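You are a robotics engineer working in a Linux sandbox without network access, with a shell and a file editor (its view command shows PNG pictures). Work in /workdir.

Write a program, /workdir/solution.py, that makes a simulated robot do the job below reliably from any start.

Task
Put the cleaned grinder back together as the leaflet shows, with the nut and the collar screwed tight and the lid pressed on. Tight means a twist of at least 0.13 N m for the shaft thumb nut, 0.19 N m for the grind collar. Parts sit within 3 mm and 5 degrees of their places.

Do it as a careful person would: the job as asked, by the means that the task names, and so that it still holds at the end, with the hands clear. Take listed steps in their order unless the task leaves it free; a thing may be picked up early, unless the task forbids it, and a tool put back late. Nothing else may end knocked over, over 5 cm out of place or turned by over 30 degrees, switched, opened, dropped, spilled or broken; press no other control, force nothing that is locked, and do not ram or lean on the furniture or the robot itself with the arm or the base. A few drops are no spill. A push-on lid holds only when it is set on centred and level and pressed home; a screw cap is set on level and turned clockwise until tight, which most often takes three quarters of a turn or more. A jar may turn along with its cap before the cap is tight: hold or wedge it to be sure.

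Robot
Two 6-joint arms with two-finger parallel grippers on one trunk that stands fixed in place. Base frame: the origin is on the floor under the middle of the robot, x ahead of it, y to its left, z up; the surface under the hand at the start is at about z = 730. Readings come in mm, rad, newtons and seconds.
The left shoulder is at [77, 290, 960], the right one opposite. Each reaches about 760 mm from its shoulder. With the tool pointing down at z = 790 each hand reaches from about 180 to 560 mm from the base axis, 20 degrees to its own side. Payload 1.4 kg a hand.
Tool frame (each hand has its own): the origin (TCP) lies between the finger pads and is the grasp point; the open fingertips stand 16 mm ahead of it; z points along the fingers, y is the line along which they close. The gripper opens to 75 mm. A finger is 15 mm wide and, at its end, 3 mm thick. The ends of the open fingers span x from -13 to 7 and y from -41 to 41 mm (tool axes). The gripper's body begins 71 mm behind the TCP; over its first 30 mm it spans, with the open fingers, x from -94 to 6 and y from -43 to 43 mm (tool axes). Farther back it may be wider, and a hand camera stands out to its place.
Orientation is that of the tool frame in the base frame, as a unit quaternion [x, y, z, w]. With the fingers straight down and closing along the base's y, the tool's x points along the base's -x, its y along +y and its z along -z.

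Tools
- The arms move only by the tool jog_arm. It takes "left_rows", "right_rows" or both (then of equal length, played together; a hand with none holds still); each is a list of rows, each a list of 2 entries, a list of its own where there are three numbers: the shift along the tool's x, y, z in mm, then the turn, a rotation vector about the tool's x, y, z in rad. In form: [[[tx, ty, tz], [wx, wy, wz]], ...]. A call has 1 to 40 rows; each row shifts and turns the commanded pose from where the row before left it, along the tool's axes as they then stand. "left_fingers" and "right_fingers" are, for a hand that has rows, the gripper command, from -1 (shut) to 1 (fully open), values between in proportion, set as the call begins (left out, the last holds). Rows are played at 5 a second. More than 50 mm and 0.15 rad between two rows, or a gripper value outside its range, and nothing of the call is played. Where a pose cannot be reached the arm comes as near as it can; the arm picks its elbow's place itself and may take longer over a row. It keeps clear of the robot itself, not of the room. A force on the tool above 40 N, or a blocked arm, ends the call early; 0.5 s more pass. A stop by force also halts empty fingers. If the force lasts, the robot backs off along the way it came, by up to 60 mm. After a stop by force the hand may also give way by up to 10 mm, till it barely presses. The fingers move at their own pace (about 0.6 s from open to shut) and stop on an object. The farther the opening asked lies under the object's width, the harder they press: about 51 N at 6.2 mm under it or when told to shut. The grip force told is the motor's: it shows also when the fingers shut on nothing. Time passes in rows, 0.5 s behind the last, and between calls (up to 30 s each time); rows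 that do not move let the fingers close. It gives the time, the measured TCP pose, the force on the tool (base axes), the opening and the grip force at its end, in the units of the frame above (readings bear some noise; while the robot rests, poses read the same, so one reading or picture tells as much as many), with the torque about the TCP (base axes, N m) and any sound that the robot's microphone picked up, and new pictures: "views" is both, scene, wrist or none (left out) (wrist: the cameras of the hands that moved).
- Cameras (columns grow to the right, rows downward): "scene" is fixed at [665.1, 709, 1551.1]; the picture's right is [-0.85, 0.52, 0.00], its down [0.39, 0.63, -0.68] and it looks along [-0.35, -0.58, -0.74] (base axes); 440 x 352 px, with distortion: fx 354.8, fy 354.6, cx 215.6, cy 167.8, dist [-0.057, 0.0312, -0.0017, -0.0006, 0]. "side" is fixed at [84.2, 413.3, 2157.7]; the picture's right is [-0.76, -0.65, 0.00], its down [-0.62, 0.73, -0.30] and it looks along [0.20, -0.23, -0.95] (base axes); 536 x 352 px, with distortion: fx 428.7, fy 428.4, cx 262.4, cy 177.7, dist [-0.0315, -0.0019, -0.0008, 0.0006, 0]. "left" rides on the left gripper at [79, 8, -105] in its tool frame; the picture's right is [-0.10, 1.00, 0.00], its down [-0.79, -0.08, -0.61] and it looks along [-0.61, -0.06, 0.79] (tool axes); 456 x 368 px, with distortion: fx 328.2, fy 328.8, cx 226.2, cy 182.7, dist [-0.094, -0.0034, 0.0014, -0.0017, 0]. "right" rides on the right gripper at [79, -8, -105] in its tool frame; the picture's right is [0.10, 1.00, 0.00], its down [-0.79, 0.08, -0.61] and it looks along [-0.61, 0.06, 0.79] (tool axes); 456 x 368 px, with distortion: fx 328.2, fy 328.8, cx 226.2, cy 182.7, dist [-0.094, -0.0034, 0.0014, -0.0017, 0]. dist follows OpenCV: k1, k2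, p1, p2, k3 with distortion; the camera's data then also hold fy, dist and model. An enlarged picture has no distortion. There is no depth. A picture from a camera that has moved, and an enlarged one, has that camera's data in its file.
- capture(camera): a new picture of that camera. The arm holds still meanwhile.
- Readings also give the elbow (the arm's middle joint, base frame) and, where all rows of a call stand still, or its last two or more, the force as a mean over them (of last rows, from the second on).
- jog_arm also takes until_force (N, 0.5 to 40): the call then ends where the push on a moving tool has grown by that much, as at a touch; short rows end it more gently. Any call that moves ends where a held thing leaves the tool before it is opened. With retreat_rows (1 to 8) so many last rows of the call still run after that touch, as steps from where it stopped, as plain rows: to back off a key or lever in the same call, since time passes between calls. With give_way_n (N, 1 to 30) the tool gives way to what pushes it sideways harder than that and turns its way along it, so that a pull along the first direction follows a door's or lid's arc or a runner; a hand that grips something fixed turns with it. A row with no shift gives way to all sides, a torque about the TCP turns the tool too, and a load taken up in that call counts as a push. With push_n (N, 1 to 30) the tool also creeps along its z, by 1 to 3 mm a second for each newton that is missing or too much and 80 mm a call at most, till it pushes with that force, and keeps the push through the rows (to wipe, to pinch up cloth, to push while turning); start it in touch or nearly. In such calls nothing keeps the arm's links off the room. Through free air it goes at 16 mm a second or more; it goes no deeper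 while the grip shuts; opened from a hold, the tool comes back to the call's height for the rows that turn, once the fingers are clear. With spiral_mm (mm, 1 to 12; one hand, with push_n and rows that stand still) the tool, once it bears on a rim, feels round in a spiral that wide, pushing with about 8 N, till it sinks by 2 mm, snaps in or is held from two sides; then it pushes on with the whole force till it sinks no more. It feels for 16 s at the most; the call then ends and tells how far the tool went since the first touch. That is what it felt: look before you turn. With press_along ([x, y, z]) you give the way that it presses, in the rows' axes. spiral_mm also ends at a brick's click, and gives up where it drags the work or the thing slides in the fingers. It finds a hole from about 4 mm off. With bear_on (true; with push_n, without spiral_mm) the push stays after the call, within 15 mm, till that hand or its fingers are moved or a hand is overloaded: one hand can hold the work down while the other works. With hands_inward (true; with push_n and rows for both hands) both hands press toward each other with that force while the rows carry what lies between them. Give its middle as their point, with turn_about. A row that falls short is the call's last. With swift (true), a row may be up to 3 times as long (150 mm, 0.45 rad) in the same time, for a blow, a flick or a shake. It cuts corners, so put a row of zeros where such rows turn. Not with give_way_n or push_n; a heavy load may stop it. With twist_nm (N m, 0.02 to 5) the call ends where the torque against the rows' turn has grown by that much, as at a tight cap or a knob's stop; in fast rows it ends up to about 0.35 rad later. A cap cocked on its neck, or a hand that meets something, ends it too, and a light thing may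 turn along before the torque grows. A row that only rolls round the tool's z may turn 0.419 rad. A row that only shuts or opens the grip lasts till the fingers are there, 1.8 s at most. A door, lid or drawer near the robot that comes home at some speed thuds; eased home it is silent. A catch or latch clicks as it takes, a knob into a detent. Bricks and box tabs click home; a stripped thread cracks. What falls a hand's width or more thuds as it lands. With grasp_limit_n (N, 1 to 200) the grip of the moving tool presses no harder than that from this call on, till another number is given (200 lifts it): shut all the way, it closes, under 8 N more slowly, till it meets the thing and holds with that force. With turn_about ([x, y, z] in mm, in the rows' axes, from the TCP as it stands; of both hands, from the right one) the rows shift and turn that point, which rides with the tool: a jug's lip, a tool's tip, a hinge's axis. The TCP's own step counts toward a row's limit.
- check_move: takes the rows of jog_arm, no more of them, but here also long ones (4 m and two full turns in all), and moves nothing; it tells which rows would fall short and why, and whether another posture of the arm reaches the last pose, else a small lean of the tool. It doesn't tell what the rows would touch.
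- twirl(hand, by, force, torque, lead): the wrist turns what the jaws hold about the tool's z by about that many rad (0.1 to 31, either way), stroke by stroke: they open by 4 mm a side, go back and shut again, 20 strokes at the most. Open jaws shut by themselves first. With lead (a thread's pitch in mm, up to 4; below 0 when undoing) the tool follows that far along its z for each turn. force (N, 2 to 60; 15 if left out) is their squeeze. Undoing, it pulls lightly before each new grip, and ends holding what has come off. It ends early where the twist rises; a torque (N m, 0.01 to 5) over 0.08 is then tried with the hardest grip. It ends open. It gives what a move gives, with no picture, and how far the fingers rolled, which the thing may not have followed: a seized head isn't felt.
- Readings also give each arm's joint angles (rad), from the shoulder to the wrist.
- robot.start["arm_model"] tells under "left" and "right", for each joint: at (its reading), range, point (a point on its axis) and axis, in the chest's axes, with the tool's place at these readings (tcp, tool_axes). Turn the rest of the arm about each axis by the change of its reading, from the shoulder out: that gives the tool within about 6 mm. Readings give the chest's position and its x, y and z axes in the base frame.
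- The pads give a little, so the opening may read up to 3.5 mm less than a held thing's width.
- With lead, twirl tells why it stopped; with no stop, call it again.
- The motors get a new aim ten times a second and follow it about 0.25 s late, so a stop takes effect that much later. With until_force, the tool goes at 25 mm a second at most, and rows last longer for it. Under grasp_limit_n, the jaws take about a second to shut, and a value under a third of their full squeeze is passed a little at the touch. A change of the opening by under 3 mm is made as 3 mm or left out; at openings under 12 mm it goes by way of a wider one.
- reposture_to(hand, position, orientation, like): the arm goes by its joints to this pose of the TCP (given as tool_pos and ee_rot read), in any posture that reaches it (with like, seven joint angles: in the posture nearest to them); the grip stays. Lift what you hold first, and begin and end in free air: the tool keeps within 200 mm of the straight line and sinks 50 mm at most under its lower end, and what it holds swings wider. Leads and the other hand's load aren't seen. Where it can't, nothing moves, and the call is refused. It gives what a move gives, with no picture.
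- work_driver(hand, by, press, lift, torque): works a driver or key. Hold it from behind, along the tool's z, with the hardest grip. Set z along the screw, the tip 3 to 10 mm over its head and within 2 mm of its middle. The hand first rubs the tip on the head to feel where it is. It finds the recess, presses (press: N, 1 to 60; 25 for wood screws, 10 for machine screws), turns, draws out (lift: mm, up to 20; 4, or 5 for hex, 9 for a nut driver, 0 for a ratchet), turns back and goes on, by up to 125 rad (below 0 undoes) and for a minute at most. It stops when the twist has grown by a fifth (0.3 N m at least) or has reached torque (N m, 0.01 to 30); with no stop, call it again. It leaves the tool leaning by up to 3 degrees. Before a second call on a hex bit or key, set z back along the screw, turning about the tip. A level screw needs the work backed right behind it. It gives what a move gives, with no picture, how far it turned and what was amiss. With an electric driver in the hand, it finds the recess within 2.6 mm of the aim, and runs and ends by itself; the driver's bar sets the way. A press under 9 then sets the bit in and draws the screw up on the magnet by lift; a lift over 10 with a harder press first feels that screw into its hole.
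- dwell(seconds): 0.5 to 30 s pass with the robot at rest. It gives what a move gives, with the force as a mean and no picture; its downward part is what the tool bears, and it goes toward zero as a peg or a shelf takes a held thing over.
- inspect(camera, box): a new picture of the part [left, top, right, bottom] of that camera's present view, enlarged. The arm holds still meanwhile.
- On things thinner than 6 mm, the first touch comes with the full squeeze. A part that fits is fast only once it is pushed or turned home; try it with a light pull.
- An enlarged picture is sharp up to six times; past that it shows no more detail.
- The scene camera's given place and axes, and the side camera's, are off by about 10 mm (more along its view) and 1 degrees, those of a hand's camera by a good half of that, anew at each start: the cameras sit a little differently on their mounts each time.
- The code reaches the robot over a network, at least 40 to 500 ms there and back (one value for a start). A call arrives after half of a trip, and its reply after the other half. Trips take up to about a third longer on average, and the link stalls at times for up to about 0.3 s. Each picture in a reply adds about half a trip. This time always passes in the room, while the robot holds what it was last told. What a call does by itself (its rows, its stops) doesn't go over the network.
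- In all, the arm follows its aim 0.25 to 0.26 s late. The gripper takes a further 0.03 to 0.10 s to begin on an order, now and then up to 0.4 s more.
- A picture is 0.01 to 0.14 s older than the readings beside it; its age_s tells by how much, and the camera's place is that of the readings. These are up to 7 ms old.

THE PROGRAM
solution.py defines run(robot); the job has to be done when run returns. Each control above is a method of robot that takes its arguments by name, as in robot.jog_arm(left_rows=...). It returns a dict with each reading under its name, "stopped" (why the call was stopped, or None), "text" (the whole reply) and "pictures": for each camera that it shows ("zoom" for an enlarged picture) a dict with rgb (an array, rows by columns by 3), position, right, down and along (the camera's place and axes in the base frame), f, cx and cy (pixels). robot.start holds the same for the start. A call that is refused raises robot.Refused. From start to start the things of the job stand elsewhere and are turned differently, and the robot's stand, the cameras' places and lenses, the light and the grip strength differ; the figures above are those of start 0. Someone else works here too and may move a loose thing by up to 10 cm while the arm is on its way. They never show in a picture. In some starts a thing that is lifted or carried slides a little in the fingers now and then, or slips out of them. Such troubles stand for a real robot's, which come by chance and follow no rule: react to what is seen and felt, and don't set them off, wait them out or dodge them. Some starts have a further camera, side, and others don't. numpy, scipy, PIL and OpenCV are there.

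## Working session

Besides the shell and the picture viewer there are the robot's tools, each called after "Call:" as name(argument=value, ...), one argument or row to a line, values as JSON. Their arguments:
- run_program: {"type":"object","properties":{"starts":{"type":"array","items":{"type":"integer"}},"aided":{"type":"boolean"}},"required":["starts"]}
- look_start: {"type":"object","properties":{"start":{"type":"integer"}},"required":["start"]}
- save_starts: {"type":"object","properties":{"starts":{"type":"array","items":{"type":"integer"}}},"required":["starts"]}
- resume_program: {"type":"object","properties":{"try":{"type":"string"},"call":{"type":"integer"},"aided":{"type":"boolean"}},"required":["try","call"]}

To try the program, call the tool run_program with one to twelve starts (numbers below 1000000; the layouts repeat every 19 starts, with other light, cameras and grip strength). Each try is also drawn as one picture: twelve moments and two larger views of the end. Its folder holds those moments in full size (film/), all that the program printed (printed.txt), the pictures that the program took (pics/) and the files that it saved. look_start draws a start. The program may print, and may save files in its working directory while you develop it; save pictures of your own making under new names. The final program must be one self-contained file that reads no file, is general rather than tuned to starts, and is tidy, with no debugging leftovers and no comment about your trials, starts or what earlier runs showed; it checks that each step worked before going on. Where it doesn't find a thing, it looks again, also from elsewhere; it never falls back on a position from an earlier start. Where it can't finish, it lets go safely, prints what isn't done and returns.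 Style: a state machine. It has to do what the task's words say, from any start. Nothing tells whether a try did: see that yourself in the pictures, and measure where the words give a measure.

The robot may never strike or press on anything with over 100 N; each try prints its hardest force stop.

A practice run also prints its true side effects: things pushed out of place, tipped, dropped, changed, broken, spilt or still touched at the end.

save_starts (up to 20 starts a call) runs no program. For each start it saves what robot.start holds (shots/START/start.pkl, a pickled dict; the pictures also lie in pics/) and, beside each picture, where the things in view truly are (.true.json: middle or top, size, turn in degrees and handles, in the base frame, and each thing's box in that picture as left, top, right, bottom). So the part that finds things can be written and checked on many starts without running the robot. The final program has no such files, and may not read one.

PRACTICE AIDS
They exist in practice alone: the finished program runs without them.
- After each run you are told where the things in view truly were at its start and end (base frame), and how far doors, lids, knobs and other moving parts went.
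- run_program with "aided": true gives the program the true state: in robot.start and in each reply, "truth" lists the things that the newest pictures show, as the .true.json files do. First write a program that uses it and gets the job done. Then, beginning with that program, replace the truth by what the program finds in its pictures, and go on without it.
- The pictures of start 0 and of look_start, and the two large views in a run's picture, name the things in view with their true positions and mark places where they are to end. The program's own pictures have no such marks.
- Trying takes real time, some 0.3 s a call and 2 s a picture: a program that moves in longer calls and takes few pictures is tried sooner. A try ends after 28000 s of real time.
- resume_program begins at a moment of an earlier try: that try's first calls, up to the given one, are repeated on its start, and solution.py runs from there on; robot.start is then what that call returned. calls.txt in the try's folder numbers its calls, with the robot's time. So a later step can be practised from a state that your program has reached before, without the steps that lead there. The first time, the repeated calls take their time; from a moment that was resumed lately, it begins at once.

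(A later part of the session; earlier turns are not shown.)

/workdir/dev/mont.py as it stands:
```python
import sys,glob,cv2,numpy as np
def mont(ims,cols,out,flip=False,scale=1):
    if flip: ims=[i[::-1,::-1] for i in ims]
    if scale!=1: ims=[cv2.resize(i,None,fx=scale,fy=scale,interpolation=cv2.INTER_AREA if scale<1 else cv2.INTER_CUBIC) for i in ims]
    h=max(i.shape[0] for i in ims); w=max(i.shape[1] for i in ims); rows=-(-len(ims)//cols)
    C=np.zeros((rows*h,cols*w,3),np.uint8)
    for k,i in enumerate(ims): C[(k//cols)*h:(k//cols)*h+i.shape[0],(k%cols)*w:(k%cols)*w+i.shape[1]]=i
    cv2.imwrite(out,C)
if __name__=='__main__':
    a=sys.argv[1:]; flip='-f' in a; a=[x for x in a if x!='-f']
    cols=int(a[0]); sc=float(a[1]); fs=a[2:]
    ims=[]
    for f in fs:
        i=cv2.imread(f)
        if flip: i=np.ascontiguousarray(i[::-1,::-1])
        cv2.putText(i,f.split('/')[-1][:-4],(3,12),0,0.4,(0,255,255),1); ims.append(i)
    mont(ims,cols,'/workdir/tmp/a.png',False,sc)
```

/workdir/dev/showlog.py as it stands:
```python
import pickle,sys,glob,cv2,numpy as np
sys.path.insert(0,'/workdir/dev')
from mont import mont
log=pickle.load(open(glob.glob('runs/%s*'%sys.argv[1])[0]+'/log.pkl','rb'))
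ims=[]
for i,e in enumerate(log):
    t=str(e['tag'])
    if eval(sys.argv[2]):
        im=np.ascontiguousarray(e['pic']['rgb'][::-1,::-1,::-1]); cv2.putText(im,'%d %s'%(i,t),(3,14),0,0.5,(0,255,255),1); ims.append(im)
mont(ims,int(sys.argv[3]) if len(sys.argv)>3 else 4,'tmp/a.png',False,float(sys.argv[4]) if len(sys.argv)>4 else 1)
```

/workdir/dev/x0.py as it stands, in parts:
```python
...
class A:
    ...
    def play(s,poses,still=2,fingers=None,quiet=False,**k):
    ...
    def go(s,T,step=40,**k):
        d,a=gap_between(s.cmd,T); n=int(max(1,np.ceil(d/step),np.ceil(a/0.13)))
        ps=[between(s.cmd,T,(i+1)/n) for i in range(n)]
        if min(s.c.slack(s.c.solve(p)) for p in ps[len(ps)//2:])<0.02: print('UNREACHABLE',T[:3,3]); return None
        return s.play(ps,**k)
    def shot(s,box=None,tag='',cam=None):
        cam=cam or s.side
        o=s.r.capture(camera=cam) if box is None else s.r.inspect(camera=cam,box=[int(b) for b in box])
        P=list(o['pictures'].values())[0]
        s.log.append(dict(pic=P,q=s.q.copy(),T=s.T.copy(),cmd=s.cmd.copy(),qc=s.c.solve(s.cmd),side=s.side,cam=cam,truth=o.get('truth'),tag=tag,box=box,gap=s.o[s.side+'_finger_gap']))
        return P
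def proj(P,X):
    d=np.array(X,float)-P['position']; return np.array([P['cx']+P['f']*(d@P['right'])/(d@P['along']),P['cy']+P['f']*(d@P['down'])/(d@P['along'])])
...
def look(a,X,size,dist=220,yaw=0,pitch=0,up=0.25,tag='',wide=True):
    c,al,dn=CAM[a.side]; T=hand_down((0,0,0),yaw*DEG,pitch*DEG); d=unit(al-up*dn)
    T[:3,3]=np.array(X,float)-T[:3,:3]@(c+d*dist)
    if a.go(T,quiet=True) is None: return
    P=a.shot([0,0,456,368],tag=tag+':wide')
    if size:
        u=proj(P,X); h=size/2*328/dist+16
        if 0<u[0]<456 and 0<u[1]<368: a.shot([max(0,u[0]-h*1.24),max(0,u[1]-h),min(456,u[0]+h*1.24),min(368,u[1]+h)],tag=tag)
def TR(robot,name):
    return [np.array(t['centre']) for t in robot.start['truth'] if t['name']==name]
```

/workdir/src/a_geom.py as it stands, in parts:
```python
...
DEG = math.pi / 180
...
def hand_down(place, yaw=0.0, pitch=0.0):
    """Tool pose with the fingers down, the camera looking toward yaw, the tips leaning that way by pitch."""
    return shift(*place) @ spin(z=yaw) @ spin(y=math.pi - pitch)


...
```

View /workdir/tmp/b.png

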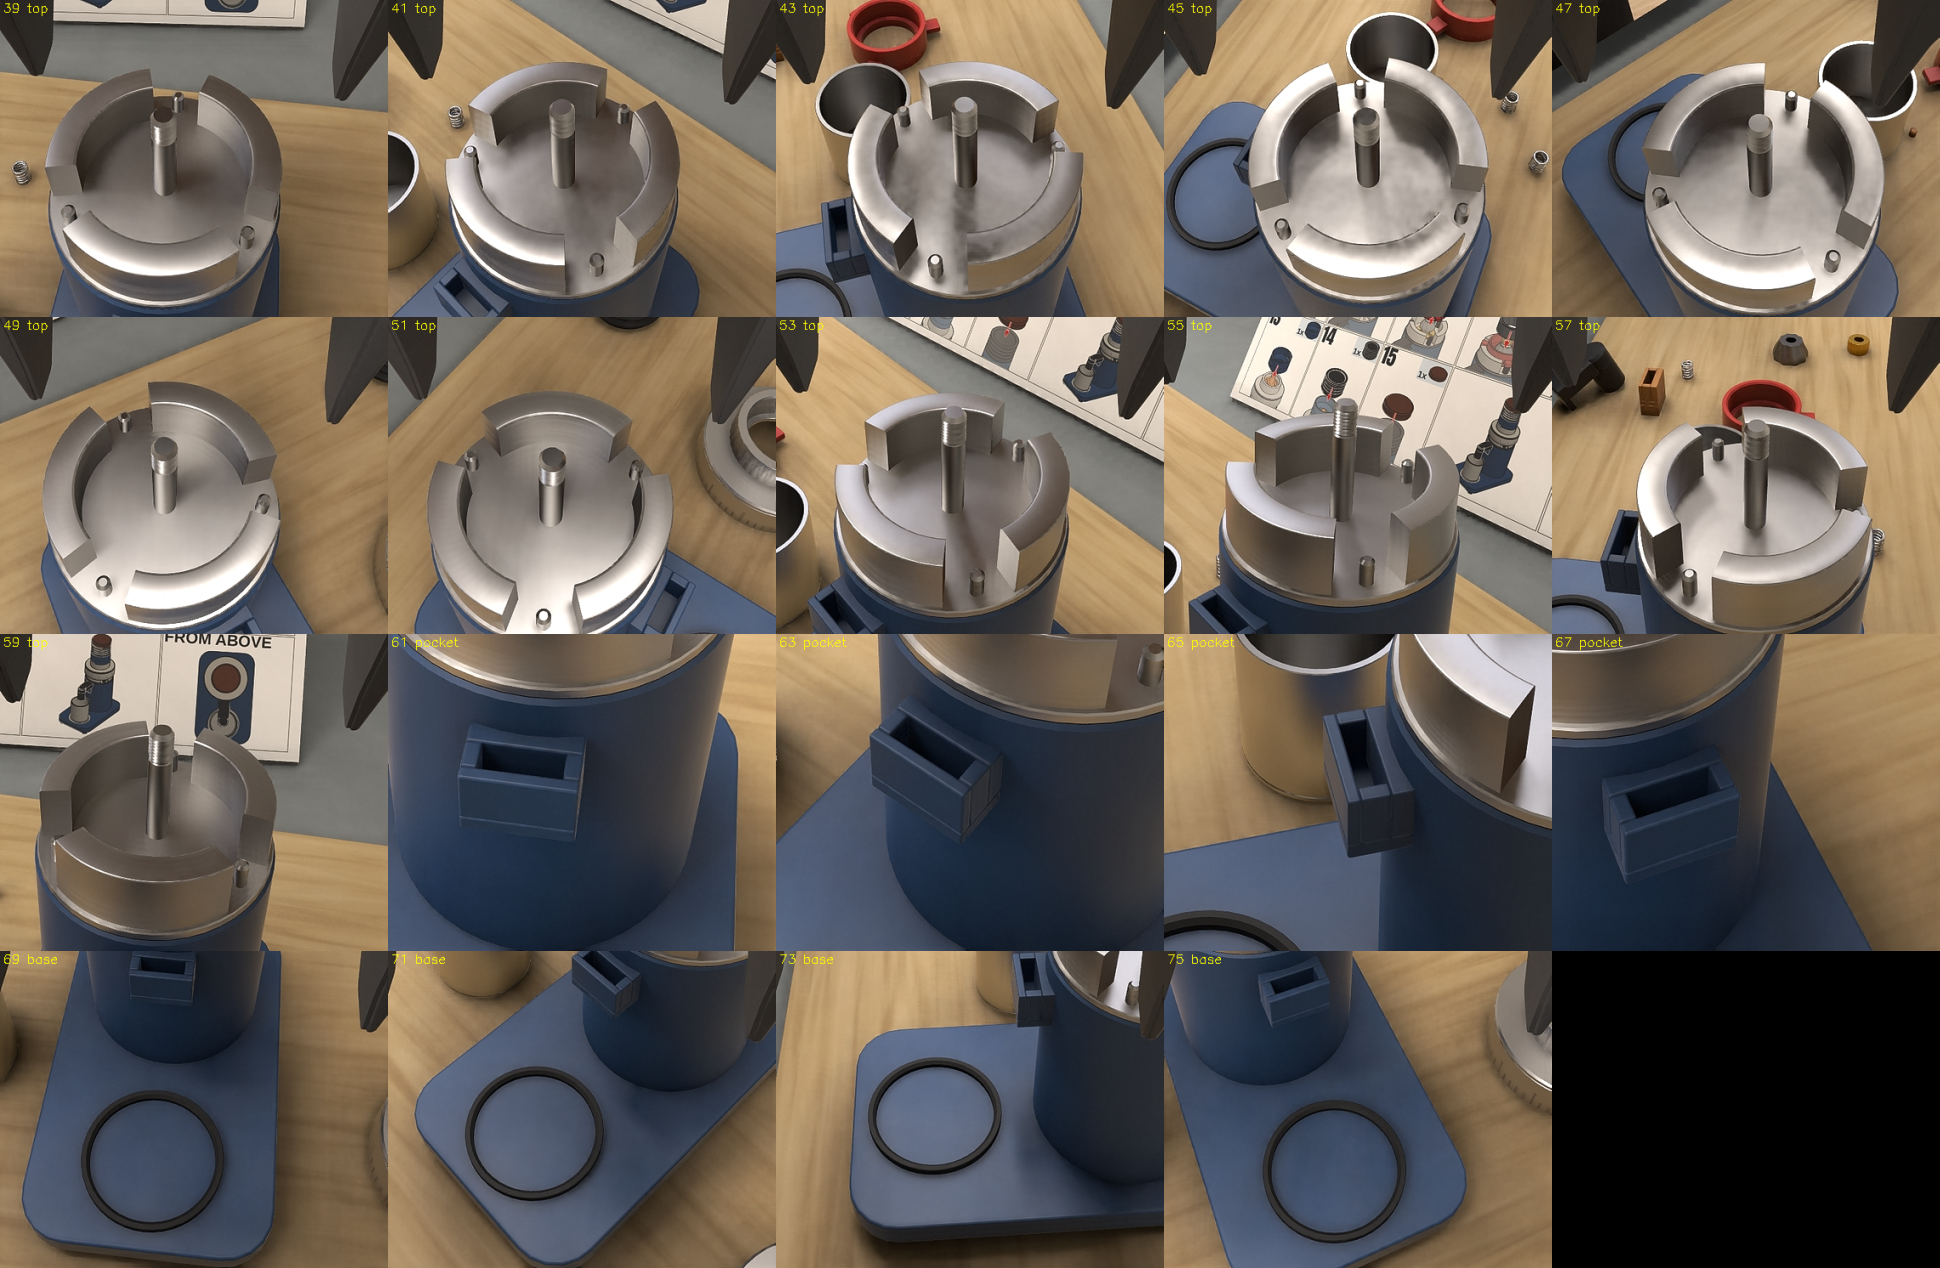

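View /workdir/tmp/a.png

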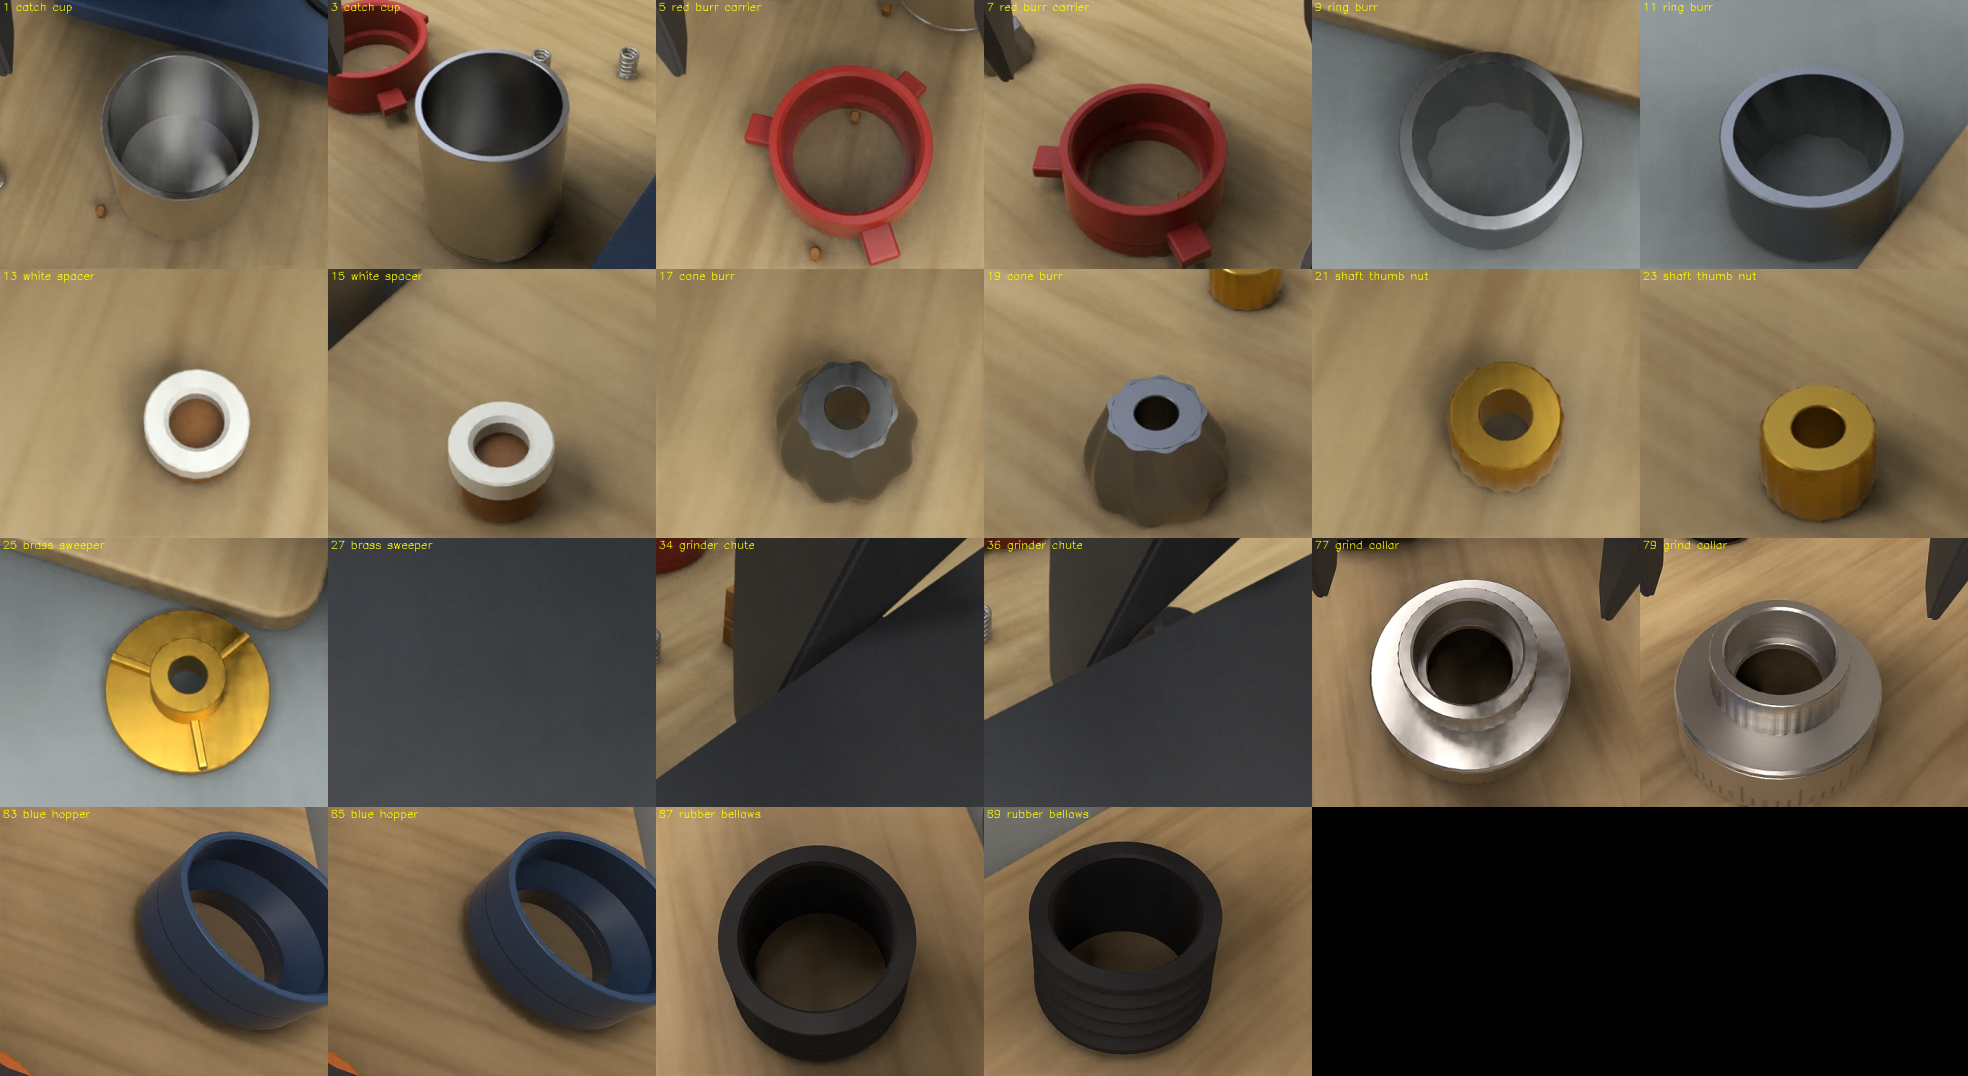

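```bash
cd /workdir && cat > dev/wrap0.py <<'EOF'
def run(robot):
    L=A(robot,'left'); R=A(robot,'right')
    try: main(robot,L,R)
    finally: pickle.dump(L.log+R.log,open('log.pkl','wb'))
EOF
cat src/a_geom.py dev/x0.py dev/wrap0.py > solution.py; cat >> solution.py <<'EOF'
def main(robot,L,R):
    L.go(hand_down((330,330,960),0,0)); R.go(hand_down((330,-330,960),0,0))
    for a in (L,R):
        for g in (1,0.3,-0.4,-0.8,-1):
            a.play([],still=5,fingers=g,quiet=True); print(a.side,g,a.o[a.side+'_finger_gap'],a.o[a.side+'_grip_force'])
            a.shot([0,0,456,368],tag='fw')
            a.shot([118,110,358,304],tag='fz')
        a.play([],still=5,fingers=1,quiet=True)
    R.go(hand_down((300,-120,1000),70*DEG,52*DEG))
    for yaw in (0,-70,-125,60):
        L.go(hand_down((350,150,975),yaw*DEG,0))
        R.shot([0,0,456,368],tag='gw')
        u=proj(R.log[-1]['pic'],L.T[:3,3]+(0,0,25)); R.shot([u[0]-62,max(0,u[1]-50),u[0]+62,u[1]+50],tag='gz')
    R.go(hand_down((330,-300,960),0,0)); L.go(hand_down((330,300,960),0,0))
    for n,sz in [('orange bean guard',50),('blue hopper',60)]:
        for yaw,pitch in [(30,10),(0,35)]:
            look(R,TR(robot,n)[0],sz,235,yaw,pitch,tag=n)
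    look(R,TR(robot,'grind collar')[0],90,280,40,40,tag='grind collar')
    R.go(hand_down((400,-350,950),0,0)); R.shot([0,0,456,368],tag='x')
    lid=[t['centre'] for e in R.log for t in e['truth'] if 'lid' in t['name']]
    if lid:
        for yaw,pitch in [(0,10),(0,40)]: look(R,lid[0],60,235,yaw,pitch,tag='walnut bellows lid')
    R.go(hand_down((300,-350,960),0,0))
    for n,sz in [('brass sweeper',42),('carrier spring',16)]:
        for yaw,pitch in [(0,15),(0,35)]:
            look(L,TR(robot,n)[0],sz,235,yaw,pitch,tag=n)
    L.go(hand_down((400,300,900),0,0))
    for yaw,pitch in [(0,20),(-45,20),(-90,20),(-120,10),(45,20),(80,10),(-80,35)]:
        look(L,TR(robot,'grinder chute')[0],60,225,yaw,pitch,tag='grinder chute')
EOF
```

```text
(no output)
```

Call:
run_program(
  starts=[4],
  aided=true,
)

```text
start 4: the program ran to its end; ended at 143 s after 100 calls; force stops 0; side effects: none; picture: runs/009_start4/film.png
truly, at the start (base frame, mm): blue grinder body middle [545.0, -17.0, 827.0], turned -114.0 degrees; catch cup middle [450.0, 125.0, 769.0], turned -90.0 degrees; grinder chute middle [444.0, 210.0, 761.0], turned -90.0 degrees; brass sweeper middle [634.0, 361.0, 746.0], turned -16.0 degrees; cone burr middle [411.0, 303.0, 748.0], turned -30.0 degrees; white spacer middle [530.0, 370.0, 750.0], turned -90.0 degrees; carrier spring middle [479.0, 170.0, 747.0], turned -164.0 degrees; carrier spring middle [525.0, 143.0, 747.0], turned 38.0 degrees; carrier spring middle [530.0, 249.0, 747.0], turned -83.0 degrees; red burr carrier middle [594.0, 188.0, 752.0], turned -7.0 degrees; ring burr middle [467.0, 458.0, 741.0], turned -64.0 degrees; orange bean guard middle [447.0, -292.0, 755.0], turned 88.0 degrees;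 blue hopper middle [408.0, -414.0, 758.0], turned -35.0 degrees; rubber bellows middle [690.0, -176.0, 759.0], turned 77.0 degrees; shaft thumb nut middle [408.0, 244.0, 746.0], turned -179.0 degrees; grind collar middle [454.0, -203.0, 762.0], turned 92.0 degrees
truly, at the end (base frame, mm): blue grinder body middle [545.0, -17.0, 827.0], turned -114.0 degrees; catch cup middle [450.0, 125.0, 769.0], turned -90.0 degrees; grinder chute middle [444.0, 210.0, 761.0], turned -90.0 degrees; brass sweeper middle [634.0, 361.0, 746.0], turned -16.0 degrees; cone burr middle [411.0, 303.0, 748.0], turned -30.0 degrees; white spacer middle [530.0, 370.0, 750.0], turned -90.0 degrees; carrier spring middle [479.0, 170.0, 747.0], turned -164.0 degrees; carrier spring middle [525.0, 143.0, 747.0], turned 38.0 degrees; red burr carrier middle [594.0, 188.0, 752.0], turned -7.0 degrees; ring burr middle [467.0, 458.0, 741.0], turned -64.0 degrees; orange bean guard middle [447.0, -292.0, 755.0], turned 88.0 degrees; blue hopper middle [408.0, -414.0, 758.0], turned -35.0 degrees; rubber bellows middle [690.0, -176.0, 759.0], turned 77.0 degrees; shaft thumb nut middle [408.0, 244.0, 746.0], turned -179.0 degrees; grind collar middle [454.0, -203.0, 762.0], turned 92.0 degrees; walnut bellows lid middle [562.0, -280.0, 749.0], turned -178.0 degrees
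left go [330. 330. 960.] err [-1.7  0.5  1.2] rot [0.   0.11 0.  ] F [-1.2, 0.6, -0.1] stop None t 2.1
right go [ 330. -330.  960.] err [0.3 0.1 2.2] rot [-0.46 -0.23 -0.34] F [-0.7, 0.7, 0.0] stop None t 4.5
left 1 75.1 0.0
left 0.3 48.8 0.0
left -0.4 22.9 0.1
left -0.8 8.1 0.1
left -1 0.0 42.4
right 1 75.1 0.1
right 0.3 48.8 0.0
right -0.4 22.9 0.0
right -0.8 8.1 0.0
right -1 0.0 42.1
right go [ 300. -120. 1000.] err [ 0.7 -1.3 -0.4] rot [-0.15  0.45 -0.75] F [1.6, -0.1, -0.3] stop None t 46.9
left go [350. 150. 975.] err [-0.3 -1.9  1.2] rot [-0.69  0.11 -0.23] F [-2.5, 1.3, -0.5] stop None t 49.3
left go [350. 150. 975.] err [ 0.8  0.5 -1.1] rot [0.26 0.38 0.62] F [1.2, -0.4, -0.4] stop None t 53.8
left go [350. 150. 975.] err [ 0.7 -0.3 -1. ] rot [0.05 0.15 0.28] F [0.0, -0.9, -0.6] stop None t 58.2
UNREACHABLE [350. 150. 975.]
right go [ 330. -300.  960.] err [-0.7  1.   0.2] rot [ 0.23 -0.23  0.69] F [-1.2, 0.4, -0.5] stop None t 64.5
left go [330. 300. 960.] err [ 0.2 -0.8 -0.9] rot [ 0.11  0.11 -0.46] F [1.0, -0.2, -0.2] stop None t 69.2
right go [ 400. -350.  950.] err [-1.9  2.   0.4] rot [ 0.11 -0.34  0.34] F [-1.7, 0.5, -1.2] stop None t 91.0
right go [ 300. -350.  960.] err [ 2.3  0.1 -0.8] rot [ 0.11  0.   -0.11] F [0.9, 1.1, -0.2] stop None t 93.7
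left go [400. 300. 900.] err [ 0.1 -0.2 -0.1] rot [ 0.34 -0.11 -0.11] F [-1.8, -0.7, 0.2] stop None t 110.7
```

```bash
cd /workdir; head -12 runs/009*/printed.txt; python3 dev/showlog.py 009 "t in ('gw','gz') or (t in ('fw','fz') and e['side']=='left' and i not in (2,3,6,7))" 5 0.85; cp tmp/a.png tmp/b.png; python3 dev/showlog.py 009 "len(t)>3 and 'wide' not in t" 6 0.72
```

```text
left go [330. 330. 960.] err [-1.7  0.5  1.2] rot [0.   0.11 0.  ] F [-1.2, 0.6, -0.1] stop None t 2.1
right go [ 330. -330.  960.] err [0.3 0.1 2.2] rot [-0.46 -0.23 -0.34] F [-0.7, 0.7, 0.0] stop None t 4.5
left 1 75.1 0.0
left 0.3 48.8 0.0
left -0.4 22.9 0.1
left -0.8 8.1 0.1
left -1 0.0 42.4
right 1 75.1 0.1
right 0.3 48.8 0.0
right -0.4 22.9 0.0
right -0.8 8.1 0.0
right -1 0.0 42.1
```

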